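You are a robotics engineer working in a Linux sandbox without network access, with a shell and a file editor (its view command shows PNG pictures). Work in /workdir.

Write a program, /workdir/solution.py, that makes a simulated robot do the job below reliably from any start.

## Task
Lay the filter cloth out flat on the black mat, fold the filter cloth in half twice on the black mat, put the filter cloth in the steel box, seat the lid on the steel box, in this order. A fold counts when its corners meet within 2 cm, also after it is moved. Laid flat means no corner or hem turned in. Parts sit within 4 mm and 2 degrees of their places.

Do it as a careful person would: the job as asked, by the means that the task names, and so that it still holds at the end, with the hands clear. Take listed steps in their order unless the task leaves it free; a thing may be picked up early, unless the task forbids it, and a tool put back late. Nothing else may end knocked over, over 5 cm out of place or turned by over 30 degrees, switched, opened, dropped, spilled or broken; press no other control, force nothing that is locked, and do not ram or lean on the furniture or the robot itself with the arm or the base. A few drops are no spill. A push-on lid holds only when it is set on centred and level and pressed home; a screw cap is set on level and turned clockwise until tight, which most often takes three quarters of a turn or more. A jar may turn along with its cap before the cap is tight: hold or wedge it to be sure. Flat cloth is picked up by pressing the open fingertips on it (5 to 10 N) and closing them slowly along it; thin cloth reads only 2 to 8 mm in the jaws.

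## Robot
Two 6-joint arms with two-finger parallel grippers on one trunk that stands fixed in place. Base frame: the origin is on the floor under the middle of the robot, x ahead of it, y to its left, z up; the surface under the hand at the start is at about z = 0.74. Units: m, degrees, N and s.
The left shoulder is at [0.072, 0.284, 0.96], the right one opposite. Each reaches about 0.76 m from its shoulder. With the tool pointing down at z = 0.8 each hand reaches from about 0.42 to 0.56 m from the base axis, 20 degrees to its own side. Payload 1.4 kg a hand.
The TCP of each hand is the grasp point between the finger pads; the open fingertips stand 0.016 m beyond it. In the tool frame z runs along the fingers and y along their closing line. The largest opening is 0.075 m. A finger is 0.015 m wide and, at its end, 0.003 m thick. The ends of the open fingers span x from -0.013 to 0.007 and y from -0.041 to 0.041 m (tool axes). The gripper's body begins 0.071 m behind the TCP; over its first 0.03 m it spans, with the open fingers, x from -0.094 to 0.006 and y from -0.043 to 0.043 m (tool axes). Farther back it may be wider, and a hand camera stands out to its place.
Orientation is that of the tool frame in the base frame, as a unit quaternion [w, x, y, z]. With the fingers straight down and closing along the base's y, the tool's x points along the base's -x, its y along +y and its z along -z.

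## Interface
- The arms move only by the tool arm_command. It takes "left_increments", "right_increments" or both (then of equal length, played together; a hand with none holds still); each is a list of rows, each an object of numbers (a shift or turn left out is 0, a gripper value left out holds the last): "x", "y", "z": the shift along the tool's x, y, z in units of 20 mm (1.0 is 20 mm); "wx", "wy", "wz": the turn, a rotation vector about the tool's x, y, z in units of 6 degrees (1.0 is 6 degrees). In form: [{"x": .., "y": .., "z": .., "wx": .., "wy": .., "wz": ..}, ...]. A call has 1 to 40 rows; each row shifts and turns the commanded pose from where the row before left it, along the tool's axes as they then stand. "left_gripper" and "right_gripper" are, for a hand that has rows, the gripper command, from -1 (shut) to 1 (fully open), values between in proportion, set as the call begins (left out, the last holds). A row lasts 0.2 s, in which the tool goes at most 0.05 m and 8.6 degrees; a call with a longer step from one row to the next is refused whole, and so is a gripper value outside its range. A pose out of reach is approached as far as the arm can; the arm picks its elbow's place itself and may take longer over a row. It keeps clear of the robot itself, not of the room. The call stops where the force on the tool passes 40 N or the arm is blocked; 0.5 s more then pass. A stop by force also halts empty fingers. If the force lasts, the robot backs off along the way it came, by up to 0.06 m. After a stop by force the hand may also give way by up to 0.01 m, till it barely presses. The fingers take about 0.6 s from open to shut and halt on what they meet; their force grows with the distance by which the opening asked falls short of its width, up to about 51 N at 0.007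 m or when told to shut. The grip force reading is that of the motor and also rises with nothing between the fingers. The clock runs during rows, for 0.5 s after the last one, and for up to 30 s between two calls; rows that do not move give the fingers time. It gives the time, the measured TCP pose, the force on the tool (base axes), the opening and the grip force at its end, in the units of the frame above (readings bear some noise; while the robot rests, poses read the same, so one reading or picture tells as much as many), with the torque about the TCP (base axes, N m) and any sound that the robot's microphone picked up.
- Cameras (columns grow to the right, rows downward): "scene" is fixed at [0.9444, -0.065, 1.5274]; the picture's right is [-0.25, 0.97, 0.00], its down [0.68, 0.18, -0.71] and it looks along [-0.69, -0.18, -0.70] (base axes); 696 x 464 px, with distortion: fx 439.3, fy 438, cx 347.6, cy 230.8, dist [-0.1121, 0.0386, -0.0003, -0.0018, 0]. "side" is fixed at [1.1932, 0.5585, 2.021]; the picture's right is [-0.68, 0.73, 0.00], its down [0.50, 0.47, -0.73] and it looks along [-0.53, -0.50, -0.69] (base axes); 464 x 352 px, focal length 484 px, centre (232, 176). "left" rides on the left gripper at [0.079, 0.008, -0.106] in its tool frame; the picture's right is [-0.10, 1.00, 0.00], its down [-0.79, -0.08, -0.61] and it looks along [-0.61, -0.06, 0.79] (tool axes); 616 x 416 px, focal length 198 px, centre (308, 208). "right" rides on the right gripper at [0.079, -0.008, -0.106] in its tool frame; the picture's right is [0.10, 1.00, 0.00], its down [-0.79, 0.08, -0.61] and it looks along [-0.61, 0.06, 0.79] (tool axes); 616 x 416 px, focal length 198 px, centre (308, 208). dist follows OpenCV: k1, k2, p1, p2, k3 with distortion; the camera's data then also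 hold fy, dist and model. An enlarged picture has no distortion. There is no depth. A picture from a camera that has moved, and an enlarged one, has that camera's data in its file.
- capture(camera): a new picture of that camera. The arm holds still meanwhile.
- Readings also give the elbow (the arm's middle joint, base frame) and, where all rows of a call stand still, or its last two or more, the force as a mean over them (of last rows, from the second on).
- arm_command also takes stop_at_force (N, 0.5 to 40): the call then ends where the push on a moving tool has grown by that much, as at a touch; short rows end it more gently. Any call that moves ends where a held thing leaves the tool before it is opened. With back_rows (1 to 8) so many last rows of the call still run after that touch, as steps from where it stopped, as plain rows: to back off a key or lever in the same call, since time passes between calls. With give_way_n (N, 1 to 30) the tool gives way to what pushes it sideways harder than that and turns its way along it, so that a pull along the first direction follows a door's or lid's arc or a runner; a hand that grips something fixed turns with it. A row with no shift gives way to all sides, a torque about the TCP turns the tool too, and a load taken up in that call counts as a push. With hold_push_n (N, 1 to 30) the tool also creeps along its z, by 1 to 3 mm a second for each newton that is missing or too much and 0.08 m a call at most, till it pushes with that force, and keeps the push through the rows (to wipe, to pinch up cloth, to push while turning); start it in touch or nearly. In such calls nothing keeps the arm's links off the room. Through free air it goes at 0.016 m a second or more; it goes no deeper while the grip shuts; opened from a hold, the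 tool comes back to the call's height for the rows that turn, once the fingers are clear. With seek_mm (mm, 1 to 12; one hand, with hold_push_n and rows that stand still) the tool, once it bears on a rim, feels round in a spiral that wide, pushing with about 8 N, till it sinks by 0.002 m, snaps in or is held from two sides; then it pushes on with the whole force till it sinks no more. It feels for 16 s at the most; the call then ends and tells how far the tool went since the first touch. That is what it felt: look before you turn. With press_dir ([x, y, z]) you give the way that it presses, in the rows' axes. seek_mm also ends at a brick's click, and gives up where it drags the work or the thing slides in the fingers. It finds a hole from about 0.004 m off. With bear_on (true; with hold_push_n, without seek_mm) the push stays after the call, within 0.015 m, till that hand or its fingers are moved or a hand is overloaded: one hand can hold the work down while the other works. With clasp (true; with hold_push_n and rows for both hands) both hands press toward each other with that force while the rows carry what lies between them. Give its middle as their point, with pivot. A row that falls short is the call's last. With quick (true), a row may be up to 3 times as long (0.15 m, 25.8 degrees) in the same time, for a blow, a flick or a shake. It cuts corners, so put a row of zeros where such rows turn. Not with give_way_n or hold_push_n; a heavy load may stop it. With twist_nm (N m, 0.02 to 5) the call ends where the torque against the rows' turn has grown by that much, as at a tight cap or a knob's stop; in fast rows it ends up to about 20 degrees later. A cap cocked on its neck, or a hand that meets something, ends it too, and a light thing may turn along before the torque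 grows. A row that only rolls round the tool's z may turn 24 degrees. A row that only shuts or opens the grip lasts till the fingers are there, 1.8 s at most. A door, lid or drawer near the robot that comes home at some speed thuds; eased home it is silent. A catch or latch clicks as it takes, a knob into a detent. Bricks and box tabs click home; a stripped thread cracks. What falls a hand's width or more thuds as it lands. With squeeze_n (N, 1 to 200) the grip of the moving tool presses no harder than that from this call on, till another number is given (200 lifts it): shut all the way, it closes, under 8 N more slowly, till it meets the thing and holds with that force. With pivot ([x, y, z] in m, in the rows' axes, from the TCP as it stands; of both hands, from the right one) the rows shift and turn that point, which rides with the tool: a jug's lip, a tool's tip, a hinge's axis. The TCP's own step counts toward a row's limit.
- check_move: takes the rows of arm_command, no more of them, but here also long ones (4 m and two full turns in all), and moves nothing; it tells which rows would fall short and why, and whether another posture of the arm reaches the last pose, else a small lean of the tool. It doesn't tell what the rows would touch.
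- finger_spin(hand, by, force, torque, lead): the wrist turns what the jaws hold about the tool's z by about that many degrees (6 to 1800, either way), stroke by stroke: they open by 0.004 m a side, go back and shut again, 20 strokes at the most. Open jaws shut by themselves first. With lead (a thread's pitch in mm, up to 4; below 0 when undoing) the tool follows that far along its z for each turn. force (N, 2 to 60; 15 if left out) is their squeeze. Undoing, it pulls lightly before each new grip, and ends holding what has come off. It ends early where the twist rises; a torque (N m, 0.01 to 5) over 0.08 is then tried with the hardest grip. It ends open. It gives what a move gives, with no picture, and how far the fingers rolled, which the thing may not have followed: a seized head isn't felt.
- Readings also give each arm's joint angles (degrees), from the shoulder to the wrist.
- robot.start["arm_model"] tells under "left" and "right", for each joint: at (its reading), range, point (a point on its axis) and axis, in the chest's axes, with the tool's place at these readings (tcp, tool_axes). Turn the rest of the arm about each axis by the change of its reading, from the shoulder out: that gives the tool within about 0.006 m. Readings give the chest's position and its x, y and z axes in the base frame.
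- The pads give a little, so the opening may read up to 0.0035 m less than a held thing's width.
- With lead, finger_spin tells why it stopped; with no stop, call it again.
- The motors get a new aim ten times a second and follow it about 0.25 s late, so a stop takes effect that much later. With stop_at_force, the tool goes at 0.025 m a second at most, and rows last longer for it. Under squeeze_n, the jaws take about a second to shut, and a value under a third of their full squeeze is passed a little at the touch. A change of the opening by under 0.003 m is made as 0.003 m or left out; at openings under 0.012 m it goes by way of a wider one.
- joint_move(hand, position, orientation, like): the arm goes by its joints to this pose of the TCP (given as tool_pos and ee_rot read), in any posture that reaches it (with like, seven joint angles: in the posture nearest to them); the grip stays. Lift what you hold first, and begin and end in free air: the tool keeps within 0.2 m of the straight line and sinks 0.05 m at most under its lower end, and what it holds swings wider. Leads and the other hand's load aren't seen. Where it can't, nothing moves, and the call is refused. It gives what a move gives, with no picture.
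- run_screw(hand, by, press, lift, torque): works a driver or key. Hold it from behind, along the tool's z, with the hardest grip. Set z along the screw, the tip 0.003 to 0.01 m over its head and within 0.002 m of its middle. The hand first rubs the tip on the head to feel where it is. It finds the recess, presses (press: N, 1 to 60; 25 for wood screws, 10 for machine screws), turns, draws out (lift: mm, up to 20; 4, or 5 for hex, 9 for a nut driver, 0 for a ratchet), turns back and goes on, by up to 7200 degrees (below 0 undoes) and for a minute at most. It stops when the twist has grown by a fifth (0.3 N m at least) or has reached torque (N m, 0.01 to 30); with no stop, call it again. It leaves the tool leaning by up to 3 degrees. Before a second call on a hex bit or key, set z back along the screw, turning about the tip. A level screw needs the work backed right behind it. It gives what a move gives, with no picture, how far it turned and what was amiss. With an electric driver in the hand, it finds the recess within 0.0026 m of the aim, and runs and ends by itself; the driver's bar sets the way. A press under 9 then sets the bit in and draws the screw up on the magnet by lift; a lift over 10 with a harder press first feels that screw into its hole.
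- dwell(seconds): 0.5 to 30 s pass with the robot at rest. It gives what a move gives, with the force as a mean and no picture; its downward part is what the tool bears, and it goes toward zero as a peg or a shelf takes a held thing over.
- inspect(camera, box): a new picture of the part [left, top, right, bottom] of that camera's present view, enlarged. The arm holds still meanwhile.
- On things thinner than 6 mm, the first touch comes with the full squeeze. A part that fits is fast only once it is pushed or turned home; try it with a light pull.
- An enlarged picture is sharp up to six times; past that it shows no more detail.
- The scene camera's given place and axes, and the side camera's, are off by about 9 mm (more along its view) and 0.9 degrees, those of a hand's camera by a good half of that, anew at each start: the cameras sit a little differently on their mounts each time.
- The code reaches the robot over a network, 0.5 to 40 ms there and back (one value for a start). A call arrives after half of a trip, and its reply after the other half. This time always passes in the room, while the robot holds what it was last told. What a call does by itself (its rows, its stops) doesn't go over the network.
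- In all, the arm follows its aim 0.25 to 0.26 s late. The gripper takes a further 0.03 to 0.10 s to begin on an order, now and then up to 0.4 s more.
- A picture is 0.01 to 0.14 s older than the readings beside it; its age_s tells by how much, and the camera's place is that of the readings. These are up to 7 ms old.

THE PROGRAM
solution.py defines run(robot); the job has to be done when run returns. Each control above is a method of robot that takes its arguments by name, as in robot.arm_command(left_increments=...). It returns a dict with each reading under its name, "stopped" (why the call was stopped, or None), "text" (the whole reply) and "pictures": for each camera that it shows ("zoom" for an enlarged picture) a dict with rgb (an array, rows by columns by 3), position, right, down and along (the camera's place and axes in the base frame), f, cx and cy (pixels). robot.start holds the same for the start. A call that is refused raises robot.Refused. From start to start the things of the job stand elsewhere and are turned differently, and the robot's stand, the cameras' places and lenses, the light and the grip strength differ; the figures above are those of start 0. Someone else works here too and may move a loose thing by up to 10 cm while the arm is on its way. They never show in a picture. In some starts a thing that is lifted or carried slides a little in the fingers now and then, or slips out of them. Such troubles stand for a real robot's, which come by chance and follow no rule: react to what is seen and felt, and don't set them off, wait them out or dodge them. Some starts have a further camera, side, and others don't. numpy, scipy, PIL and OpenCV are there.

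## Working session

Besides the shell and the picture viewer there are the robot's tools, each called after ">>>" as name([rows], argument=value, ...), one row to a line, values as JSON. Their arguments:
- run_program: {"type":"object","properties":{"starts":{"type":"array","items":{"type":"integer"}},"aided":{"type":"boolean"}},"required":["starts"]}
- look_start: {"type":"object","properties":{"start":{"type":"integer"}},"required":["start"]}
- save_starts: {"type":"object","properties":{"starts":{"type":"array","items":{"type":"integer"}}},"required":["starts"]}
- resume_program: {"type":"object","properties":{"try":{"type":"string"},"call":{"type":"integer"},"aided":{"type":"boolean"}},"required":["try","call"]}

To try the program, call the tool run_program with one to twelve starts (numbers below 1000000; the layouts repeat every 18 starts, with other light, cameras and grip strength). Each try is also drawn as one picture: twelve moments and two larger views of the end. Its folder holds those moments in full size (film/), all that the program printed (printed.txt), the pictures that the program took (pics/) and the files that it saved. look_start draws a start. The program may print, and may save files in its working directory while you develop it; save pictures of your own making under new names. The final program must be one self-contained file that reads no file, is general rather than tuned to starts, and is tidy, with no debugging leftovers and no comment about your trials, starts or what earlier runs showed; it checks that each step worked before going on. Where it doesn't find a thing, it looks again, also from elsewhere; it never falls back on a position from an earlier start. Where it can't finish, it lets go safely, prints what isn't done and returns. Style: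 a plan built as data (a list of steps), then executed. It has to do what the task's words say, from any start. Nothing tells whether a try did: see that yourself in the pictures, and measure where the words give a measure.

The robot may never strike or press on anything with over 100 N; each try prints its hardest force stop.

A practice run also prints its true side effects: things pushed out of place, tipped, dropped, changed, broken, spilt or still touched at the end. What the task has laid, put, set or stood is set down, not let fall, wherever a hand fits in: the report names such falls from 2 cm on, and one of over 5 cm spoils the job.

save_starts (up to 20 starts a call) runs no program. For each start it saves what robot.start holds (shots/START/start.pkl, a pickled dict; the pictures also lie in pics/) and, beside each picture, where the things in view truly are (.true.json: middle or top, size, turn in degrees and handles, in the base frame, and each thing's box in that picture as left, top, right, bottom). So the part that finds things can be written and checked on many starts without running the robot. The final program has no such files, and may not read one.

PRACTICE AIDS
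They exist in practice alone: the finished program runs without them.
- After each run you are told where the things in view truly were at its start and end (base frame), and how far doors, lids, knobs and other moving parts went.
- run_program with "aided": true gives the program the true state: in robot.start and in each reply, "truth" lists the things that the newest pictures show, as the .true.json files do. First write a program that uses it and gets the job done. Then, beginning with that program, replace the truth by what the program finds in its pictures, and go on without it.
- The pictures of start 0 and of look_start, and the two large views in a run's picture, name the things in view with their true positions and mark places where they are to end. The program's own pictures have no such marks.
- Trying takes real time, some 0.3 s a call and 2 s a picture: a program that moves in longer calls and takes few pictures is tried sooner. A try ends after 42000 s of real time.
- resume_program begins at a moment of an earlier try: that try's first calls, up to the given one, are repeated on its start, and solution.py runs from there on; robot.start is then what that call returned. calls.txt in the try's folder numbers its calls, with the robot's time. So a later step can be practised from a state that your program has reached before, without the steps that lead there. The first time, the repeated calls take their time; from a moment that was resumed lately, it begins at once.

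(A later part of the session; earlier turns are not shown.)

```bash
cd /workdir && cat dev/x16.py dev/xc.py dev/xl.py dev/harness.py dev/build.py; cat src/f_cloth_vision.py
```

```text
class Clamp:
    layers=2
    def __init__(s,hand,xy,along,tilt,roll=np.eye(3)):
        s.hand,s.pinch,s.bisector,s.tilt=hand,xy,along,tilt; s.axes=roll@grip_axes(heading(along),tilt)
        s.q=hand.reach(at(xy,.02),s.axes)
    def leaning(s,shut): return s.axes
    def pose(s,height,back=0.0): return s.hand.reach(at(s.pinch,height)-back*s.axes[:,2],s.axes,s.q)
class WidePinch(LinePinch):
    press=8.0
    def place(s): s.middle=s.pinch=s.xy+.02*s.bisector; s.lean,s.opening=0.0,.04
F2_TRAIL=((.2,.15,5),(.16,.125,12),(.11,.095,22),(.06,.055,32),(.025,.028,38),(0,.016,40))
def fold2(job):
    rig,site=job.rig,job.site; L,R=rig.hands
    ends=line_ends(job,direction(rad(-110)),2)
    s=min(scoop_options(L,ends[0],2,(0,),(0,),LineScoop),key=lambda s:abs(wrap(s.facing)))
    t=min(scoop_options(R,ends[1],2,(20,),(90,),WidePinch),key=lambda s:abs(wrap(s.facing-rad(57))))
    grips=take(rig,[s,t],.015)
    if not grips: raise Failed('not taken')
    s,t=grips; b=s.bisector
    rig.line({L:[s.pose(.07,s.pinch-.006*b,1)],R:[t.pose(.065,t.pinch+.006*b,1)]},speed=.1)
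    snap(rig,'tent',at((s.pinch+t.pinch)/2,.03))
    rig.line({L:[s.pose(.04,s.pinch-.006*b,1)],R:[t.pose(.04,t.pinch+.006*b,1)]},speed=.1)
    rig.grip({L:.022},rows=3); rig.line({L:[s.pose(.075,s.pinch-.012*b,1),s.pose(.1,s.pinch-.03*b,1)]},speed=.1)
    c=Clamp(L,s.xy+.036*b,b,rad(22))
    rig.swing({L:c.pose(.03,.07)},openings={L:.055})
    snap(rig,'ridge',at((s.pinch+t.pinch)/2,.02),.1,[L])
    rig.line({L:[c.pose(.016)]},speed=.08); rig.settle([L],.002)
    snap(rig,'astride',L.tip,.06,[L])
    rig.grip({L:0.0},rows=12,squeeze_n=30)
    c.pinch,t.pinch=L.tip[:2],R.tip[:2]
    snap(rig,'clamped',L.tip,.06,[L])
    job.line=line=Line([c,t]); way=-site.ahead; end=site.xy(-.13,-.02)
    line.hang(rig,end-.23*way,.178,way); line.trail(rig,end,way,F2_TRAIL)
    let_go(rig,rig.hands)
def experiment(spy,rig,resumed):
    job=resumed_job(spy,rig)
    attempt(job,'fold the cloth in half again',fold2,MAT_FOCUS)
def flat_truth(job):
    t=fresh_truth('filter cloth'); C=to_mat(SPY[0],t['own_corners']); D=np.sort([norm(C[i]-C[j]) for i in range(4) for j in range(i)])
    note('flaw',float(flaw(job.cloth,job.site)))
    return t['lies_open']>=.97 and D[0]>.3 and job.cloth.quad(job.site.ahead) is not None
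def attempt(job,name,act,focus,look=True):
    note('####',name,1); ok=True
    try: act(job)
    except (Failed,job.rig.robot.Refused) as e: print(f'{name}: {e}'); ok=False
    if look or not ok: free_hands(job); job.look(focus)
    return ok
def corners_now():
    return to_mat(SPY[0],fresh_truth('filter cloth')['own_corners'])-[0,0,MAT_Z]
def snap(rig,tag,point,margin=.12,hands=()):
    n=SPY[0].n+1; rig.fixed_views([point],margin)
    for h in hands: rig.glance(h)
    C=corners_now(); note('  snap',tag,f'pic{n}',C,'D',np.sort([norm(C[i]-C[j]) for i in range(4) for j in range(i)]),'tips',*[h.tip-[0,0,MAT_Z] for h in rig.hands],'w',[round(h.width*1e4) for h in rig.hands])
def resumed_job(spy,rig,focus=MAT_FOCUS):
    job=Job(rig); job.box=true_square(spy,'steel box',BOX_HALF,BOX_RIM); job.lid=true_lid(); job.lid.half=LID_HALF; job.lid.height=max(job.lid.height,.008)
    hands=[rig.look(h.name) for h in rig.hands]; steel=rig.fixed_views([at(STEEL_FOCUS)],0.28)
    job.views=hands+rig.fixed_views([at(focus)],.25); job.cloth=cloth_outline(job.views); job.track(steel+hands)
    return job
LIDS=np.array([[0.263, -0.644], [0.659, -0.388], [0.683, -0.403], [0.705, -0.352], [0.706, -0.343], [0.647, -0.348], [0.618, -0.231], [0.623, -0.29], [0.678, -0.251], [0.73, -0.211], [0.639, -0.254], [0.581, -0.254], [0.667, -0.355], [0.643, -0.302], [0.608, -0.395], [0.644, -0.39], [0.686, -0.363], [0.642, -0.254]])
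def layout(spy):
    t=spy.thing('steel lid'); return int(norm(LIDS-t['centre'][:2],axis=1).argmin())
def last_truth(spy,name):
    return next((t for e in spy.log[::-1] for t in e['reply'].get('truth') or [] if t['name']==name),None) or next(t for t in spy.start['truth'] if t['name']==name)
def true_square(spy,name,half=.103,height=.048):
    t=last_truth(spy,name); return Square(to_mat(spy,t['centre']),rad(t['yaw']-spy.mat['yaw']),half,height)
VARIANT=dict(wide=.03,long=.035,fill=.8,first='pinch',regrip=1)
def fresh_truth(name):
    spy=SPY[0]
    for cam in (None,'scene','left','right'):
        if cam: spy.capture(camera=cam)
        for e in spy.log[::-1]:
            if e['name'] not in('capture','inspect'): break
            t=next((t for t in e['reply'].get('truth') or [] if t['name']==name),None)
            if t: return t
    return last_truth(spy,name)
def dq(s,T): return 'None' if s is None else f'{((s.middle-T.middle)*1e3).round(1)} {np.degrees(wrap(s.yaw-T.yaw,np.pi/2)):.1f}d z{(s.height-T.height)*1e3:.1f} sl{np.degrees(s.slope).round(1)}'
def true_lid():
    spy=SPY[0]; t=fresh_truth('steel lid'); s=Square(to_mat(spy,t['centre']),rad(t['yaw']-spy.mat['yaw']),.105,t['centre'][2]-.801+.0515); s.t=t; return s
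def stage_lid(tag,a,b=None,aim=None):
    spy=SPY[0]
    if not spy.truth: return note('  ',tag,a.middle,None if b is None else dq(b,a))
    T=true_lid(); B=true_square(spy,'steel box'); B.height=.0515
    note('  ',tag,'| true-box',dq(T,B).split(' sl')[0],'tilt',T.t['tilt'],'| thought',dq(a,T),*(['| aim',aim-B.middle,'box',B.middle] if aim is not None else ['| seen',dq(b,T)]))
def stage_box(tag,b):
    if SPY[0].truth: note('  ',tag,dq(b,true_square(SPY[0],'steel box')))
    else: note('  ',tag,b and b.middle)
def stage_things(job):
    spy=SPY[0]
    if not spy.truth: return note('   things',job.lid.middle,job.lid.height,job.box.middle)
    L=true_lid(); B=true_square(spy,'steel box')
    if max(norm(job.lid.middle-L.middle),norm(job.box.middle-B.middle),abs(job.lid.height-L.height))>.003 or not job.lid.half: note('   THINGS lid',dq(job.lid,L),job.lid.half,'box',dq(job.box,B))
def print(*a): note('PRINT',*a)


# ================= dev harness
import pickle, time, base64, zlib, builtins
np.set_printoptions(precision=3, suppress=True, linewidth=200)
def pack(sv):
    d = dict(sv.__dict__); d['fixed'] = {k: {**v, 'rgb': v['rgb'].shape} for k, v in d['fixed'].items()}
    return pickle.dumps(d)
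def unpack(b):
    sv = Survey.__new__(Survey); sv.__dict__.update(pickle.loads(b))
    sv.fixed = {k: {**v, 'rgb': np.zeros(v['rgb'], np.uint8)} for k, v in sv.fixed.items()}
    return sv
class Spy:
    def __init__(s, robot, n=0):
        s.robot, s.start, s.Refused, s.n, s.log, s.rig, s.extra, s.truth, s.t = robot, robot.start, robot.Refused, n, [], None, None, robot.start.get('truth'), 0
        s.states = {}
    def __getattr__(s, name):
        f = getattr(s.robot, name)
        def g(**k):
            if s.rig is not None:
                s.states[s.n] = dict(survey=pack(s.rig.survey), hands=[dict(aim=s.aims[i], goal=h.goal, load=s.loads[i], opening=h.opening) for i, h in enumerate(s.rig.hands)])
            r = f(**k); s.n += 1; s.t = r.get('time_s', s.t)
            if s.rig is not None: s.aims = [h.aim.copy() for h in s.rig.hands]; s.loads = [h.load.copy() for h in s.rig.hands]
            if r.get('truth'): s.truth = r['truth']
            s.log.append(dict(n=s.n, name=name, args=k, reply=dict(r), x=None if s.rig is None else s.rig.survey.x.copy(), aims=getattr(s, 'aims', None)))
            if name == 'arm_command':
                odd = [l for l in r['text'].split('\n') if not l.startswith(('left_', 'right_', 'chest', 'time_s', 'truth', 'stops so far')) and 'joints allow' not in l]
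                if odd: note('!!', ' '.join(odd)[:130])
            return r
        return g
    def attach(s, rig):
        s.rig = rig; s.aims = [h.aim.copy() for h in rig.hands]; s.loads = [h.load.copy() for h in rig.hands]
    def thing(s, name):
        return next((t for t in s.truth if t['name'] == name), None)
    def save(s):
        if s.rig is not None:
            s.states[s.n] = dict(survey=pack(s.rig.survey), hands=[dict(aim=h.aim, goal=h.goal, load=h.load, opening=h.opening) for h in s.rig.hands])
        for e in s.log:
            for p in e['reply'].get('pictures', {}).values():
                if not isinstance(p['rgb'], bytes): p['rgb'] = cv2.imencode('.jpg', p['rgb'][:, :, ::-1], [cv2.IMWRITE_JPEG_QUALITY, 97, cv2.IMWRITE_JPEG_SAMPLING_FACTOR, cv2.IMWRITE_JPEG_SAMPLING_FACTOR_444])[1].tobytes()
        pickle.dump(dict(log=s.log, states=s.states, start=s.start, extra=dict(mat=s.mat, more=s.extra)), open('log.pkl', 'wb'))
def dev_rig(robot):
    if RESUME is None:
        spy = Spy(robot); survey = start_survey(spy); rig = Rig(spy, survey); spy.attach(rig)
        spy.mat = spy.thing('black mat') if spy.truth else None
        return spy, rig, False
    R = pickle.loads(zlib.decompress(base64.b64decode(RESUME)))
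    def off(r): return abs(r[2]['time_s'] - robot.start.get('time_s', r[2]['time_s'])) + norm(np.subtract(r[2]['right_tool_pos'], robot.start.get('right_tool_pos', r[2]['right_tool_pos'])))
    n, st, start = min(R, key=off)
    spy = Spy(robot, n); survey = unpack(st['survey'])
    spy.start = {**start, **{k: v for k, v in robot.start.items()}, 'truth': start['truth']}; spy.mat = start.get('mat'); spy.truth = start['truth']
    rig = Rig(spy, survey)
    for h, d in zip(rig.hands, st['hands']): h.__dict__.update(d)
    spy.attach(rig)
    return spy, rig, True
def to_mat(spy, p):
    m = spy.mat; p = np.array(p, float)
    return (p - [m['top'][0], m['top'][1], 0]) @ about_z(rad(m['yaw'] + 90))
SPY = []
def note(*a):
    with open('notes.txt', 'a') as f: builtins.print(f'[{SPY[0].n} {SPY[0].t:.0f}s]' if SPY else '', *[(x * 1e3).round().astype(int).tolist() if isinstance(x, np.ndarray) else f'{x:.3f}' if isinstance(x, float) else x for x in a], file=f)
def say(spy, *a): note(*a)
def stage(tag, scoops=None, margin=None):
    spy = SPY[0]; rig = spy.rig; n0 = spy.n
    if scoops:
        if margin: rig.fixed_views([s.hand.tip for s in scoops], margin)
        elif spy.truth: [spy.inspect(camera=s.hand.name,box=[238,140,378,234]) for s in scoops]
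    T = next((t for e in spy.log[::-1][:(spy.n - n0 if scoops else 7)] for t in e['reply'].get('truth') or [] if t['name'] == 'filter cloth'), None)
    if T is None: return note('==', tag, *[f'w{s.hand.width * 1e4:.0f}' for s in scoops or []])
    C = to_mat(spy, T['own_corners'])
    if not scoops: return note('==', tag, 'open', T['lies_open'], 'top', T['top_z'], C - [0, 0, MAT_Z], 'D', np.sort([norm(C[i] - C[j]) for i in range(4) for j in range(i)]))
    if margin:
        a, b = [s.hand.tip for s in scoops]; u = unit(np.r_[(a - b)[:2], 0]); F = np.array([np.cross(u, UP), u, UP]).T; m = (a + b) / 2
        L = (C - [m[0], m[1], MAT_Z]) @ F
        return note('  ', tag, 'tips z', np.array([a[2], b[2]]) - MAT_Z, 'span', norm(a - b), 'w', [round(s.hand.width * 1e4) for s in scoops], 'corners(fwd,left,z)', L[np.lexsort((L[:, 0], L[:, 1] < 0))], 'D', np.sort([norm(C[i] - C[j]) for i in range(4) for j in range(i)]))
    out = []
    for s in scoops:
        t, A = s.hand.pose(); k = np.argsort(norm(C - t, axis=1))[:s.layers]
        out += [f'{s.hand.name[0]} w{s.hand.width * 1e4:.0f} z{(t[2] - MAT_Z) * 1e3:.0f} pinch {(s.pinch - s.xy) @ s.inward * 1e3:.0f} tool', (C[k] - t) @ A]
    note('  ', tag, *out)
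def run(robot):
    spy, rig, resumed = dev_rig(robot); SPY[:] = [spy]
    try: experiment(spy, rig, resumed)
    except Exception:
        import traceback; note(traceback.format_exc())
    spy.save()
# build.py exp.py [run_dir call]...  -> dev solution ; build.py final -> final solution
import sys,glob,pickle,base64,zlib
src=''.join(open(f).read() for f in sorted(glob.glob('/workdir/src/[a-y]_*.py')))
if sys.argv[1]=='final':
    out=''.join(l for l in (src+open('/workdir/src/z_run.py').read()).splitlines(True) if not l.lstrip().startswith(('note(','stage(','stage_')))
else:
    res=None
    if len(sys.argv)>2:
        R=[]
        for run,n in zip(sys.argv[2::2],map(int,sys.argv[3::2])):
            D=pickle.load(open(f'/workdir/runs/{run}/log.pkl','rb'))
            st={k:v for k,v in D['start'].items() if k not in('pictures','text')}; T={t['name']:t for t in st.get('truth') or []}
            for e in D['log']:
                if e['n']<=n: st.update({k:v for k,v in e['reply'].items() if k not in('pictures','text')}); T.update({t['name']:t for t in e['reply'].get('truth') or []})
            st['truth']=list(T.values())
            if 'mat' not in st: st['mat']=next((t for t in D['start'].get('truth',[]) if t['name']=='black mat'),None)
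            R.append((n,D['states'][n],st))
        res=base64.b64encode(zlib.compress(pickle.dumps(R))).decode()
    out=src+open('/workdir/dev/harness.py').read()+f'RESUME={res!r}\n'+open('/workdir/dev/xl.py').read()+open('/workdir/dev/xc.py').read()+open(sys.argv[1]).read()
compile(out,'s','exec');open('/workdir/solution.py','w').write(out)


# ---------------------------------------------------------------- seeing the cloth

TABLE_GRID = Grid((-0.30, -0.47), (0.37, 0.50), 0.001)


def disc(radius):
    return cv2.getStructuringElement(cv2.MORPH_ELLIPSE, (2 * radius + 1,) * 2)


def largest_patch(mask):
    """The outline of the mask's largest patch as (row, column) cells, and the patch with its holes filled."""
    outlines = cv2.findContours(np.uint8(mask), cv2.RETR_EXTERNAL, cv2.CHAIN_APPROX_NONE)[0]
    filled = np.zeros(mask.shape, np.uint8)
    if not outlines:
        return np.zeros((0, 2)), filled > 0
    outline = max(outlines, key=cv2.contourArea)
    return outline[:, 0, ::-1], cv2.drawContours(filled, [outline], 0, 1, -1) > 0


def table_pixels(view):
    """Where the view shows the table top or what lies on it."""
    rows, columns = view.rgb.shape[:2]
    pixels = np.stack(np.meshgrid(np.arange(2, columns, 4), np.arange(2, rows, 4)), -1)
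    xy = view.on_plane(pixels)[..., :2]
    on_table = (xy @ SIDE_NORMALS[:, :2].T < TABLE_SIDES + [-0.005, 0.03, 0.03, 0]).all(-1)
    return cv2.resize(np.uint8(on_table), (columns, rows), interpolation=cv2.INTER_NEAREST) > 0


def cloth_pixels(view):
    """Where the view shows the cloth: bright, and of a hue that no blend of wood and grey has."""
    logs = np.log(cv2.GaussianBlur(view.rgb.astype(np.float32), (0, 0), 2.0) + 4)
    tint = logs[..., :2] - logs[..., 1:] - view.white
    hue, light = tint[..., 1] - 1.47 * tint[..., 0], view.logs[..., 1]
    usable = table_pixels(view) & (view.rgb[..., 2] < 246)
    plain = usable & (hue < 0.055)
    if plain.sum() > 2000:
        hue = hue - np.median(hue[plain])
    hued = usable & (hue > 0.045) & (tint[..., 1] > 0.08) & ((view.rgb[..., 0] < 248) | (tint[..., 1] < 0.25))
    sure = cv2.erode(np.uint8(hued), disc(4)) > 0
    if sure.sum() < 30:
        return np.zeros(light.shape, bool)
    level = np.percentile(light[sure], 60)
    dark = plain & (light < level - 0.5) & view.grey() & ~view.hidden
    floor = np.median(light[dark]) + 0.2 if dark.sum() > 2000 else level - 0.7
    core = cv2.morphologyEx(np.uint8(hued & (light > floor)), cv2.MORPH_OPEN, disc(2))
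    rim = ((cv2.dilate(core, disc(3)) > 0) & (light > np.maximum(cv2.dilate(light, disc(3)) - 0.42, floor))
           & (view.tint()[..., 0] < 0.14) & (tint[..., 1] > 0.09))
    mask = np.uint8(rim | (cv2.erode(core, disc(3)) > 0))
    return cv2.medianBlur(cv2.morphologyEx(mask, cv2.MORPH_CLOSE, disc(2)), 3) > 0


class Outline:
    """The cloth's outline on the mat's plane, as points a millimetre apart, counter-clockwise."""

    def __init__(self, mask):
        cells, self.mask = largest_patch(mask)
        self.area = self.mask.sum() * TABLE_GRID.step ** 2
        self.points = np.zeros((0, 2))
        if self.area > 5e-4:
            xy = gaussian_filter1d(TABLE_GRID.place(cells), 1.0, axis=0, mode='wrap')
            xy = xy if cv2.contourArea(np.float32(xy), True) > 0 else xy[::-1]
            along = np.r_[0, np.cumsum(norm(np.diff(xy, axis=0), axis=1))]
            self.points = np.stack([np.interp(np.arange(0, along[-1], 0.001), along, c) for c in xy.T], 1)
            self.middle = TABLE_GRID.place(np.argwhere(self.mask).mean(0))

    def peaks(self, arm, widest):
        """Where the outline, taken at this scale, turns left most sharply."""
        if len(self.points) < 4 * arm:
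            return []
        ahead, behind = (unit(np.roll(self.points, -k, 0) - self.points) for k in (arm, -arm))
        angles = np.arctan2((left_of(ahead) * behind).sum(1), (ahead * behind).sum(1)) % (2 * np.pi)
        return np.flatnonzero((angles == minimum_filter1d(angles, arm, mode='wrap')) & (angles < widest))

    @cached_property
    def corners(self):
        """The pointed places of the outline, and the square corners whose tips stand up or are turned in."""
        pointed = [Corner(np.roll(self.points, -k, 0), 4, 32, 0.001) for k in self.peaks(22, rad(135))]
        cropped = [Corner(np.roll(self.points, -k, 0), 26, 70, 0.016) for k in self.peaks(55, rad(120))]
        corners = []
        for corner in sorted(pointed + [c for c in cropped if c.doubt < 6 and c.blunt > 0.003], key=lambda c: c.doubt):
            if all(norm(corner.xy - other.xy) > 0.028 for other in corners):
                corners.append(corner)
        return corners

    def nearest(self, xy):
        return int(norm(self.points - xy, axis=1).argmin())

    def crossing(self, xy, along):
        """The place nearest to xy where the outline crosses the line through it."""
        aside = np.abs((self.points - xy) @ left_of(along))
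        return self.points[(norm(self.points - xy, axis=1) + 10 * aside).argmin()]

    def bulge(self, start, end, skip=0.0):
        """How far the outline strays from the straight line between two of its places, the shorter way round."""
        first, last = sorted((self.nearest(start), self.nearest(end)))
        arc = min(self.points[first:last + 1], np.vstack([self.points[last:], self.points[:first + 1]]), key=len)
        middle = np.minimum(norm(arc - start, axis=1), norm(arc - end, axis=1)) >= skip
        return np.abs((arc[middle] - start) @ left_of(unit(end - start))).max(initial=0)

    def quad(self, ahead):
        """The corners near-left, far-left, far-right and near-right of a four-cornered outline, else None."""
        if len(self.corners) < 4:
            return None
        ways = [a * ahead + b * left_of(ahead) for a, b in ((-1, 1), (1, 1), (1, -1), (-1, -1))]
        quad = [max(self.corners, key=lambda corner: corner.xy @ way) for way in ways]
        return quad if len(set(quad)) == 4 else None


class Corner:
    """A corner of an outline that starts there: where its sides meet, how much of its tip is missing, how sure it is."""

    def __init__(self, points, first, last, missing):
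        sides, anchors, wobble = [], [], 0
        for stretch in (points[first:last], points[-first:-last:-1]):
            anchor, way = stretch.mean(0), np.linalg.svd(stretch - stretch.mean(0))[2][0]
            wobble = max(wobble, np.abs((stretch - anchor) @ left_of(way)).max())
            sides.append(way * np.sign(way @ (stretch[-1] - stretch[0])))
            anchors.append(anchor)
        steps = np.linalg.lstsq(np.transpose([sides[0], -sides[1]]), anchors[1] - anchors[0], rcond=None)[0]
        crossing = anchors[0] + steps[0] * sides[0]
        self.inward = unit(sides[0] + sides[1])
        self.blunt = max(((np.vstack([points[:last], points[-last:]]) - crossing) @ self.inward).min(), 0)
        self.xy = crossing if self.blunt < missing + 0.003 else points[0]
        self.angle = np.arccos(np.clip(sides[0] @ sides[1], -1, 1))
        self.doubt = (((self.angle - np.pi / 2) / rad(12)) ** 2 + (max(self.blunt - missing, 0) / 0.0015) ** 2
                      + (wobble / 0.0015) ** 2 + missing / 0.008)


def cloth_outline(views):
    """The outline of what some view shows as cloth and no view shows as bare."""
    cloth, bare = False, False
    for view in views:
        pixels, light = cloth_pixels(view), view.logs[..., 1]
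        pale = ~pixels & ~view.wood() & (light > (np.median(light[pixels]) - 0.3 if pixels.any() else np.inf))
        unknown = view.hidden | (cv2.dilate(cv2.erode(np.uint8(pale), disc(2)), disc(4)) > 0)
        shown = np.uint8(TABLE_GRID.draw(view, pixels, MAT_Z + 0.001) > 0.5)
        filled = largest_patch(cv2.morphologyEx(shown, cv2.MORPH_CLOSE, disc(9)))[1]
        cloth, bare = cloth | filled, bare | (TABLE_GRID.draw(view, ~unknown, MAT_Z + 0.001) > 0.9) & ~filled
    return Outline(cv2.morphologyEx(np.uint8(cloth & ~bare), cv2.MORPH_OPEN, disc(1)))


def printed_line(views, xy, along, stretch, height, reach):
    """The point abreast of xy on the line that is printed along this stretch from it; None if none shows."""
    across = np.arange(-reach - 0.006, reach + 0.006, 0.0005)
    spots = xy + np.linspace(*stretch, 17)[:, None, None] * along + across[:, None] * left_of(along)
    offsets = []
    for view in views:
        pixels = view.project(np.dstack([spots, np.full(spots.shape[:2], MAT_Z + height)]))
        if view.inside(pixels).all() and not view.sample(np.uint8(view.hidden), pixels).any():
            blue = gaussian_filter1d(view.sample(view.logs[..., 2] - view.logs[..., 0], pixels).mean(0), 2)
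            dip = np.minimum(blue[:-24], blue[24:]) - blue[12:-12]
            offsets += [across[12 + dip.argmax()]] if dip.max() > 0.012 else []
    return xy + np.median(offsets) * left_of(along) if offsets else None
```

```bash
cd /workdir && cat dev/sh2.py; ls runs | tail -40; python3 dev/sh2.py 3 520 021_start12:158,159,161,162 024_start8:212,213,215,216
```

```text
# sh2.py cols w run:n ... raw pictures from several runs
exec(open('/workdir/dev/load.py').read())
cols,w=int(sys.argv[1]),int(sys.argv[2]); ims=[]; L={}
for a in sys.argv[3:]:
    run,ns=a.split(':'); G=L.setdefault(run,Log(run))
    for n in map(int,ns.split(',')):
        p=next(iter(G.by[n]['reply']['pictures'].values())); im=cv2.imdecode(np.frombuffer(p['rgb'],np.uint8),1)[:,:,::-1].copy()
        im=cv2.resize(im,(w,int(w*im.shape[0]/im.shape[1])),interpolation=cv2.INTER_AREA)
        cv2.putText(im,f"{run[4:]} {n} {G.by[n]['args']['camera']}",(4,16),0,.55,(0,255,255),2); ims.append(im)
sheet(ims,cols)
019_start6
020_start1
020_start10
020_start12
020_start13
020_start14
020_start17
020_start2
020_start3
020_start4
020_start5
020_start7
020_start8
021_start1
021_start10
021_start12
021_start13
021_start14
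021_start15
021_start17
021_start2
021_start4
021_start5
021_start7
021_start8
022_start1
023_start2
024_start1
024_start10
024_start12
024_start13
024_start14
024_start15
024_start17
024_start2
024_start4
024_start5
024_start7
024_start8
025_start17
```

View /workdir/dev/t.png

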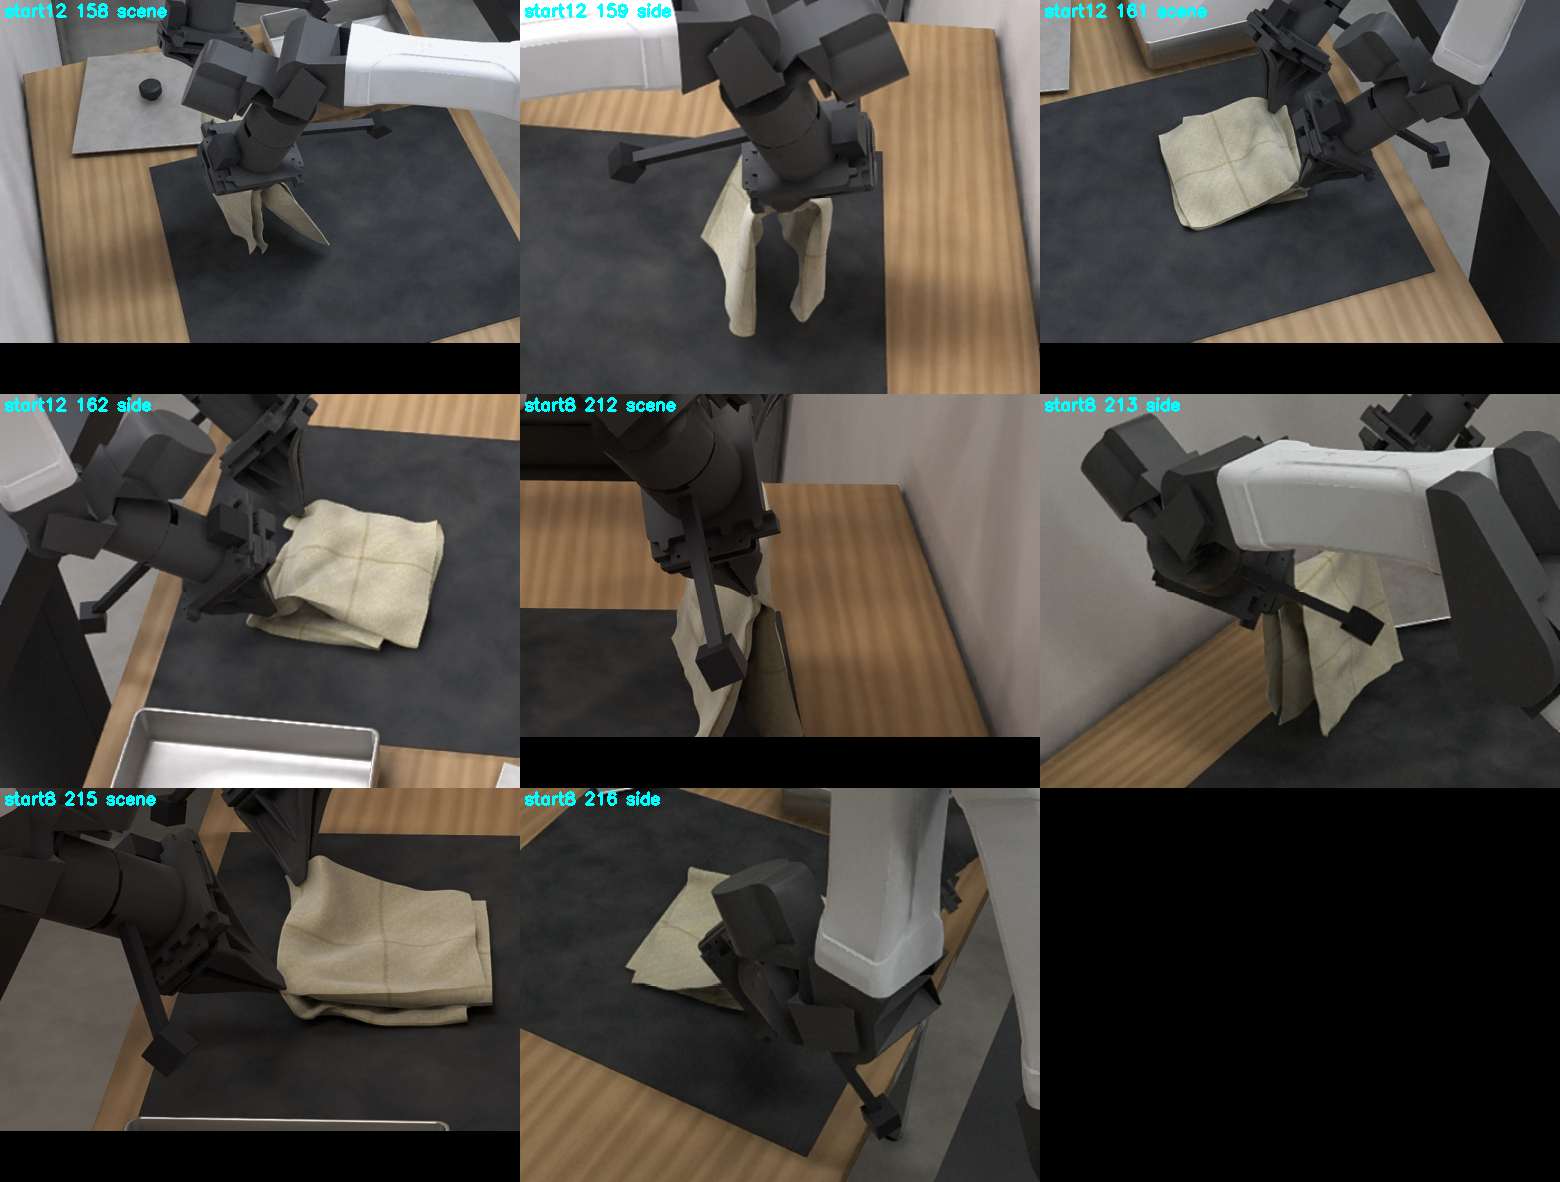

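```bash
cd /workdir && cat dev/src_corner_folds/h_cloth_steps.py | sed -n '/folding/,$p'; cat dev/src_corner_folds/i_box.py; for r in 020_start17 020_start12 020_start5; do echo "--- $r"; grep -n -A14 "#### fold the cloth in half" runs/$r/notes.txt | cut -c1-260 | head -50; done
```

```text
# ---------------------------------------------------------------- folding

FOLD_ARC = ((0.03, 0.07), (0.11, 0.2), (0.3, 0.32), (0.5, 0.36), (0.68, 0.3), (0.83, 0.17), (0.95, 0.05), (1, 0))


def fold_route(scoop, other, goal, arc=FOLD_ARC):
    """Joint angles that carry a scooped corner over onto the goal, how badly the arm manages that,
    and the way that the corner then points."""
    hand, hem = scoop.hand, scoop.hem(other.xy - scoop.xy)
    along, depth = direction(hem), SCOOP_DEPTH[scoop.layers]
    pointing = scoop.bisector - 2 * (scoop.bisector @ along) * along
    start, end = scoop.xy + depth * scoop.bisector, goal - depth * pointing
    route, strain = [scoop.q], 0.0
    for share, rise in arc:
        tip = at(start + share * (end - start), (2 * scoop.layers + 3) * LAYER + rise * norm(end - start))
        over = np.pi - 2 * np.arctan2(rise, share)
        axes = scoop.carrying(hem, 0, over, np.pi / 2 - over * 140 / 180)
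        route.append(hand.reach(tip, axes, route[-1], np.r_[along, 0]))
        place, actual = hand.pose(route[-1])
        strain = max(strain, norm(place - tip) / 0.002 + norm((axes.T - actual.T) @ np.r_[along, 0]) / 0.3)
    return route[1:], strain + norm(turn_vector(axes.T @ actual)) / rad(50), pointing


def plan_fold(rig, corners, goals, layers):
    """The cost and the scoops, by the left hand and the right, that best carry the corners onto the goals."""
    choices = []
    for hand, corner, other, goal in zip(rig.hands, corners, corners[::-1], goals):
        choices.append([])
        tilts = (0,) if layers == 1 else (24, 36) if corner.xy[0] < other.xy[0] else (0, 12)
        for scoop in scoop_options(hand, corner, layers, tilts, (0, 15, -15))[:4]:
            route, strain, _ = fold_route(scoop, other, goal, FOLD_ARC[1::2])
            stops = np.array([scoop.pose(HOVER), scoop.q] + route)
            between = interp1d(range(len(stops)), stops, axis=0)(np.linspace(0, len(stops) - 1, 2 * len(stops) - 1))
            choices[-1].append((scoop.cost + strain, scoop, [hand.balls(q) for q in between]))
    plans = [(a + b + max(0.035 - min(map(gap_between, left_balls, right_balls)), 0) / 0.005, [s, t])
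             for a, s, left_balls in choices[0] for b, t, right_balls in choices[1]]
    return min(plans, key=lambda plan: plan[0], default=(np.inf, None))


def fold(rig, ways, layers, within):
    """Take two corners and lay them over onto their goals, in the easiest of these ways; those goals."""
    plans = [plan_fold(rig, corners, goals, layers) + (goals,) for corners, goals in ways]
    note('fold plan', *[float(plan[0]) for plan in plans])
    _, scoops, goals = min(plans, key=lambda plan: plan[0])
    scoops = scoops and take(rig, scoops, within)
    if not scoops:
        raise Failed('the corners cannot be taken')
    routes = {s.hand: fold_route(s, t, goal) for s, t, goal in zip(scoops, scoops[::-1], goals)}
    if not rig.line({hand: route for hand, (route, _, _) in routes.items()}, speed=0.11):
        raise Failed('a corner was lost on the way')
    rig.settle(rig.hands, 0.0025)
    note('folded', *[hand.tip - hand.pose(r[0][-1])[0] for hand, r in routes.items()], 'goals', *goals, 'tips', *[h.tip[:2] for h in rig.hands], 'lean', *[np.round([h.pose()[1][:2, 2] @ r[2], h.pose()[1][2, 2]], 2).tolist() for h, r in routes.items()])
    stage('down', scoops, 0.08)
    wipe_off(rig, {hand: pointing for hand, (_, _, pointing) in routes.items()})
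    return goals


def corners_of(job):
    quad = job.cloth.quad(job.site.ahead)
    if quad is None:
        raise Failed('the cloth shows no four corners')
    return quad


def fold_far_to_near(job):
    near_left, far_left, far_right, near_right = corners_of(job)
    fold(job.rig, [((far_left, far_right), (near_left.xy, near_right.xy))], 1,
         0.01 + 0.006 * job.tries[fold_far_to_near])


def fold_sideways(job):
    near_left, far_left, far_right, near_right = corners_of(job)
    goals = fold(job.rig, [((far_left, near_left), (far_right.xy, near_right.xy)),
                           ((near_right, far_right), (near_left.xy, far_left.xy))], 2,
                 0.01 + 0.006 * job.tries[fold_sideways])
    job.open_corner = min(goals, key=lambda xy: xy @ job.site.ahead) - np.mean(goals, 0) / 2 - job.cloth.middle / 2


def has_shape(outline, short, long):
    """Whether the outline fills a rectangle with these sides; a flap that is off makes it wider or leaves it gaps."""
    if not len(outline.points):
        return False
    sides = sorted(cv2.minAreaRect(np.float32(outline.points))[1])
    note('shape', np.array(sides), 'fill', outline.area / (short * long))
    return sides[0] < short + VARIANT['wide'] and sides[1] < long + VARIANT['long'] and outline.area > VARIANT['fill'] * short * long


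def folded_once(job):
    return has_shape(job.cloth, CLOTH_SIDE / 2, CLOTH_SIDE) and job.cloth.quad(job.site.ahead) is not None


def folded_twice(job):
    return job.open_corner is not None and has_shape(job.cloth, CLOTH_SIDE / 2, CLOTH_SIDE / 2)


# ---------------------------------------------------------------- into the box

BOX_LIFTING = ((0.15, 0.4, 35, 45), (0.5, 0.85, 70, 15))
BOX_LAYING = ((0.66, 0.72, 70, 15), (0.3, 0.37, 45, 35))


def box_route(scoop, packet, box, quarter):
    """Joint angles that hang the folded cloth up and trail it into the box, and how badly the arm manages that."""
    hand, body = scoop.hand, scoop.bisector
    yaw = wrap(box.yaw - packet.yaw, np.pi / 2) + quarter * np.pi / 2
    held = scoop.xy + SCOOP_DEPTH[4] * body - packet.middle
    length = ((packet.corners() - packet.middle - held) @ body).max()
    start, end = packet.middle + held, box.middle + about_z(yaw)[:2, :2] @ held
    trail, high = (length - 0.025) * direction(heading(body) + yaw), length + 0.085
    stops = [(start + share * length * body, rise * length, 0, over, bend) for share, rise, over, bend in BOX_LIFTING]
    stops += [(start + 0.6 * length * body, high, 0, 90, 0),
              ((start + 0.6 * length * body + end + trail) / 2, high, yaw / 2, 90, 0),
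              (end + trail, high, yaw, 90, 0), (end + trail, length + 0.004, yaw, 90, 0)]
    stops += [(end + share * trail, rise * length, yaw, over, bend) for share, rise, over, bend in BOX_LAYING]
    stops += [(end, 0.022, yaw, 5, 75)]
    route, strain = [scoop.q], 0.0
    for xy, rise, turned, over, bend in stops:
        axes = scoop.carrying(heading(body) + np.pi / 2, turned, rad(over), rad(bend))
        route.append(hand.reach(at(xy, rise), axes, route[-1]))
        place, actual = hand.pose(route[-1])
        strain = max(strain, norm(place - at(xy, rise)) / 0.002 + norm(turn_vector(axes.T @ actual)) / rad(12)
                     + max(0.005 - box.gaps(hand.balls(route[-1])).min(), 0) / 0.004)
    return route[1:], strain


def plan_boxing(hand, grip, packet, box):
    """The scoop and the quarter turns with which the hand best brings the folded cloth into the box."""
    plans = [(scoop.cost / 2 + abs(quarter) / 4 + box_route(scoop, packet, box, quarter)[1], scoop, quarter)
             for scoop in scoop_options(hand, grip, 4, (0, 20), (0,)) for quarter in (-1, 0, 1, 2, -2)
             if abs(scoop.facing + quarter * np.pi / 2 - hand.outward(box.middle)) < rad(110)]
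    if not plans:
        raise Failed('the folded cloth is out of reach')
    note('box plan', [(round(float(p[0]), 1), round(np.degrees(p[1].facing)), p[2]) for p in sorted(plans, key=lambda p: p[0])[:3]])
    return min(plans, key=lambda plan: plan[0])[1:]


def box_cloth(job):
    """Take the folded cloth where its four corners meet, and trail it into the box."""
    rig, hand, outline = job.rig, job.rig.right, job.cloth
    middle, _, angle = cv2.minAreaRect(np.float32(outline.points))
    packet = Square(middle, rad(angle), CLOTH_SIDE / 4)
    corner = max(packet.corners(), key=lambda xy: xy @ job.open_corner * VARIANT['corner'])
    grip = min(outline.corners, key=lambda other: norm(other.xy - corner))
    grip.inward = unit(packet.middle - corner)
    scoop, quarter = plan_boxing(hand, grip, packet, job.box)
    made = take(rig, [scoop], 0.02)
    if not made:
        raise Failed('the folded cloth cannot be taken')
    if not rig.line({hand: box_route(made[0], packet, job.box, quarter)[0][:4]}, speed=0.15):
        raise Failed('the folded cloth was lost on the way')
    stage('hanging', made)
    job.track(rig.fixed_views([at(job.box.middle, BOX_RIM)], 0.24) + [rig.look('left')])
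    if not rig.line({hand: box_route(made[0], packet, job.box, quarter)[0][4:]}, speed=0.1):
        raise Failed('the folded cloth was lost on the way')
    stage('laid in', made, 0.17)
    let_go(rig, [hand], 0.022)
    rig.line({hand: [upright(hand, np.r_[hand.tip[:2], MAT_Z + 0.13])]})


def boxed(job):
    """Whether the cloth shows in the box's opening, and nowhere outside it."""
    grid = Grid(job.box.middle - 0.2, job.box.middle + 0.2, 0.002)
    beyond = job.box.outside(grid.xy)
    shown = [grid.draw(view, cloth_pixels(view) & ~view.hidden, MAT_Z + BOX_RIM) > 0.5 for view in job.views]
    inside, outside = ([(cloth & part).sum() * grid.step ** 2 for cloth in shown] for part in (beyond < 0, beyond > 0.005))
    note('boxed', np.array(inside) * 10, np.array(outside) * 10)
    return max(inside) > 0.008 and sorted(outside)[-2] < 0.0004
--- 020_start17
41:[116 157s] #### fold the cloth in half 1
42-[116 157s] fold plan 2.744
43-[122 170s]  miss [0, 0] [3, 2]
44-[122 170s] press l [141. 185.] in -149 face -59 tilt 22 z-1 off -0,-0 F10 | press r [ 140. -130.] in 138 face 48 tilt 28 z3 off 3,2 F8 |
45-[123 173s]   swept w0 lag 10 z2.4 w0 lag 9 z3.5
46-[126 175s]    held l w0 z6 pinch 22 tool [[-2, 9, 5]] r w0 z7 pinch 23 tool [[2, -14, 3]]
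47-[135 185s]  miss [-2, 2] [0, 3]
48-[135 185s] press l [123. 186.] in -149 face -59 tilt 20 z2 off -2,2 F1 | press r [ 150. -122.] in 138 face 48 tilt 32 z4 off 0,3 F9 |
49-[136 189s]   swept w17 lag 11 z0.5 w0 lag 16 z3.4
50-[139 190s]    held l w17 z6 pinch 21 tool [[-15, 3, 6]] r w0 z11 pinch 16 tool [[12, -9, 1]]
51-[147 200s]  miss [-1, 3]
52-[147 200s] press r [ 148. -126.] in 138 face 48 tilt 34 z6 off -1,3 F9 |
53-[148 202s]   swept w0 lag 16 z3.4
54-[150 204s]    held r w0 z23 pinch 16 tool [[17, -12, 12]]
55-[153 208s] PRINT fold the cloth in half: the corners cannot be taken
--
98:[256 338s] #### fold the cloth in half 2
99-[256 338s] fold plan 3.164
100-[264 352s]  miss [0, -3] [-4, 3]
101-[264 352s] press l [133. 201.] in -148 face -58 tilt 20 z1 off 0,-3 F1 | press r [ 143. -115.] in 154 face 64 tilt 34 z5 off -4,3 F1 |
102-[265 356s]   swept w23 lag 11 z0.6 w19 lag 13 z5.8
103-[268 357s]    held l w23 z8 pinch 21 tool [[-3, -1, 3]] r w19 z10 pinch 19 tool [[4, -1, 7]]
104-[271 366s] folded [3, 0, 2] [0, 1, 1] goals [-194, 182] [-179, -134] tips [-177, 169] [-167, -120] lean [-0.56, -0.78] [-0.54, -0.71]
105-[273 366s]    down l w23 z12 pinch 21 tool [[-5, 1, 1]] r w19 z11 pinch 19 tool [[4, 1, 4]]
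106-[282 374s] == area 0.0538 open 0.530 top 0.761 [[-174, -129, 19], [-164, -135, 1], [-183, 183, 2], [-197, 161, 13]] D [21, 28, 291, 298, 313, 319]
107-[282 374s] shape [174, 327] fill 1.064
108-[282 374s] shape [174, 327] fill 1.064
109:[282 374s] #### fold the cloth in half again 1
110-[282 374s] fold plan 9.553 14.992
111-[288 388s]  miss [2, -3] [2, -3]
112-[288 388s] press l [-42. 197.] in -131 face -41 tilt 12 z-2 off 2,-3 F7 | press r [-200.  177.] in -27 face 63 tilt 36 z5 off 2,-3 F7 |
113-[289 391s]   swept w25 lag 4 z0.4 w27 lag 12 z4.3
114-[292 392s]    held l w25 z11 pinch 32 tool [[76, -86, 0], [93, -67, 7]] r w27 z9 pinch 24 tool [[-3, -2, -4], [-13, 12, 16]]
115-[293 392s]   left behind 0.000
116-[294 392s]   left behind 0.000
117-[297 404s] folded [-5, 0, -1] [-1, -2, -1] goals [-22, -126] [-163, -135] tips [-39, -115] [-153, -125] lean [0.08, -0.93] [-0.78, -0.62]
118-[299 404s]    down l w25 z13 pinch 32 tool [[-20, 102, -16], [97, 57, 12]] r w27 z13 pinch 24 tool [[-11, -2, -10], [17, -10, -6]]
119-[308 411s] == area 0.0285 open 0.290 top 0.770 [[-186, -136, 12], [-165, -137, 1], [-87, -22, 7], [-157, -163, 1]] D [24, 27, 41, 139, 151, 158]
120-[308 411s] shape [178, 183] fill 1.126
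121-[308 411s] boxed [0, 0, 0, 0] [11, 86, 34, 100]
122-[308 411s] shape [178, 183] fill 1.126
123-[308 411s] #### put the cloth in the box 1
--- 020_start12
48:[122 159s] #### fold the cloth in half 1
49-[122 159s] fold plan 2.175
50-[128 172s]  miss [0, 3] [2, 3]
51-[128 172s] press l [136. 195.] in -132 face -42 tilt 20 z1 off -0,3 F2 | press r [ 147. -126.] in 137 face 47 tilt 26 z2 off 2,3 F10 |
52-[129 175s]   swept w19 lag 8 z1.2 w0 lag 9 z2.9
53-[132 176s]    held l w19 z31 pinch 24 tool [[3, -1, -6]] r w0 z7 pinch 23 tool [[0, 1, 3]]
54-[140 186s]  miss [2, 1]
55-[140 186s] press r [ 149. -118.] in 137 face 47 tilt 28 z4 off 2,1 F7 |
56-[141 189s]   swept w18 lag 16 z2.7
57-[143 191s]    held r w18 z11 pinch 16 tool [[2, 0, -13]]
58-[146 201s] folded [4, -1, 1] [0, 1, 2] goals [-184, 189] [-180, -135] tips [-166, 176] [-167, -120] lean [-0.57, -0.74] [-0.6, -0.72]
59-[148 201s]    down l w19 z11 pinch 24 tool [[1, 3, -5]] r w18 z12 pinch 16 tool [[-1, -1, -16]]
60-[157 209s] == area 0.0507 open 0.500 top 0.757 [[-183, -132, 1], [-174, -131, 1], [-170, 195, 1], [-179, 182, 11]] D [9, 19, 313, 314, 326, 327]
61-[157 209s] shape [161, 327] fill 1.002
62-[157 209s] shape [161, 327] fill 1.002
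63:[157 209s] #### fold the cloth in half again 1
64-[157 209s] fold plan 8.187 8.242
65-[163 224s]  miss [0, -5] [-1, -3]
66-[163 224s] press l [-23. 193.] in -131 face -41 tilt 12 z-1 off 0,-5 F6 | press r [-185.  208.] in -32 face 58 tilt 36 z3 off -1,-3 F8 |
67-[164 227s]   swept w24 lag 8 z0.3 w18 lag 10 z3.4
68-[167 228s]    held l w24 z10 pinch 28 tool [[108, -64, 3], [98, -82, -8]] r w18 z10 pinch 26 tool [[3, -2, -12], [-1, 7, 11]]
69-[168 228s]   left behind 0.000
70-[169 228s]   left behind 0.000
71-[172 238s] folded [-1, -1, 0] [0, 0, 0] goals [-26, -131] [-181, -131] tips [-39, -122] [-170, -119] lean [0.2, -0.88] [-0.67, -0.7]
72-[174 238s]    down l w24 z14 pinch 28 tool [[74, 111, 8], [99, 84, 34]] r w14 z14 pinch 26 tool [[1, -1, -14], [17, 0, 4]]
73-[183 250s] == area 0.0265 open 0.280 top 0.776 [[-178, -129, 1], [-173, -131, 1], [-158, -95, 6], [-166, -172, 1]] D [5, 39, 40, 42, 45, 78]
74-[183 250s] shape [161, 174] fill 1.049
75-[183 250s] boxed [0, 0, 0, 0] [5, 82, 11, 117]
76-[183 250s] shape [161, 174] fill 1.049
77-[183 250s] #### put the cloth in the box 1
--- 020_start5
96:[255 319s] #### fold the cloth in half 1
97-[255 319s] fold plan 2.443
98-[263 334s]  miss [1, 3] [3, 4]
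99-[263 334s] press l [115. 206.] in -126 face -36 tilt 16 z2 off 1,3 F1 | press r [ 133. -114.] in 139 face 49 tilt 28 z-1 off 3,4 F7 |
100-[264 338s]   swept w19 lag 9 z3.3 w0 lag 6 z-1.0
101-[267 339s]    held l w19 z19 pinch 23 tool [[3, 4, 3]] r w0 z17 pinch 26 tool [[16, -24, 5]]
102-[275 349s]  miss [-1, 1]
103-[275 349s] press r [ 131. -116.] in 139 face 49 tilt 30 z-0 off -1,1 F5 |
104-[276 352s]   swept w8 lag 2 z-8.7
105-[278 353s]    held r w8 z11 pinch 30 tool [[3, -29, 2]]
106-[286 363s]  miss [-3, 1]
107-[286 363s] press r [ 130. -117.] in 139 face 49 tilt 32 z0 off -3,1 F6 |
108-[287 366s]   swept w0 lag 4 z-0.1
109-[289 368s]    held r w0 z25 pinch 28 tool [[18, -26, 9]]
110-[292 372s] PRINT fold the cloth in half: the corners cannot be taken
--
114:[301 379s] #### fold the cloth in half 2
115-[301 379s] fold plan 2.638
116-[309 394s]  miss [-1, 1] [3, 2]
117-[309 394s] press l [122. 196.] in -149 face -59 tilt 22 z3 off -1,1 F1 | press r [ 111. -128.] in 137 face 47 tilt 22 z-4 off 3,2 F8 |
118-[310 397s]   swept w23 lag 8 z2.2 w0 lag 3 z-3.2
119-[313 399s]    held l w23 z21 pinch 24 tool [[-3, 6, 2]] r w0 z4 pinch 29 tool [[-21, -40, 3]]
120-[321 410s]  miss [0, 4]
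121-[321 410s] press r [ 138. -122.] in 137 face 47 tilt 32 z-1 off 0,4 F8 |
122-[322 413s]   swept w0 lag 4 z-15.0
123-[324 414s]    held r w0 z25 pinch 28 tool [[32, -5, 7]]
124-[334 426s]  miss [2, 1]
125-[334 426s] press r [ 112. -126.] in 137 face 47 tilt 26 z-1 off 2,1 F8 |
126-[335 429s]   swept w6 lag 17 z16.7
127-[337 431s]    held r w6 z22 pinch 15 tool [[25, -13, 5]]
128-[340 435s] PRINT fold the cloth in half: the corners cannot be taken
```

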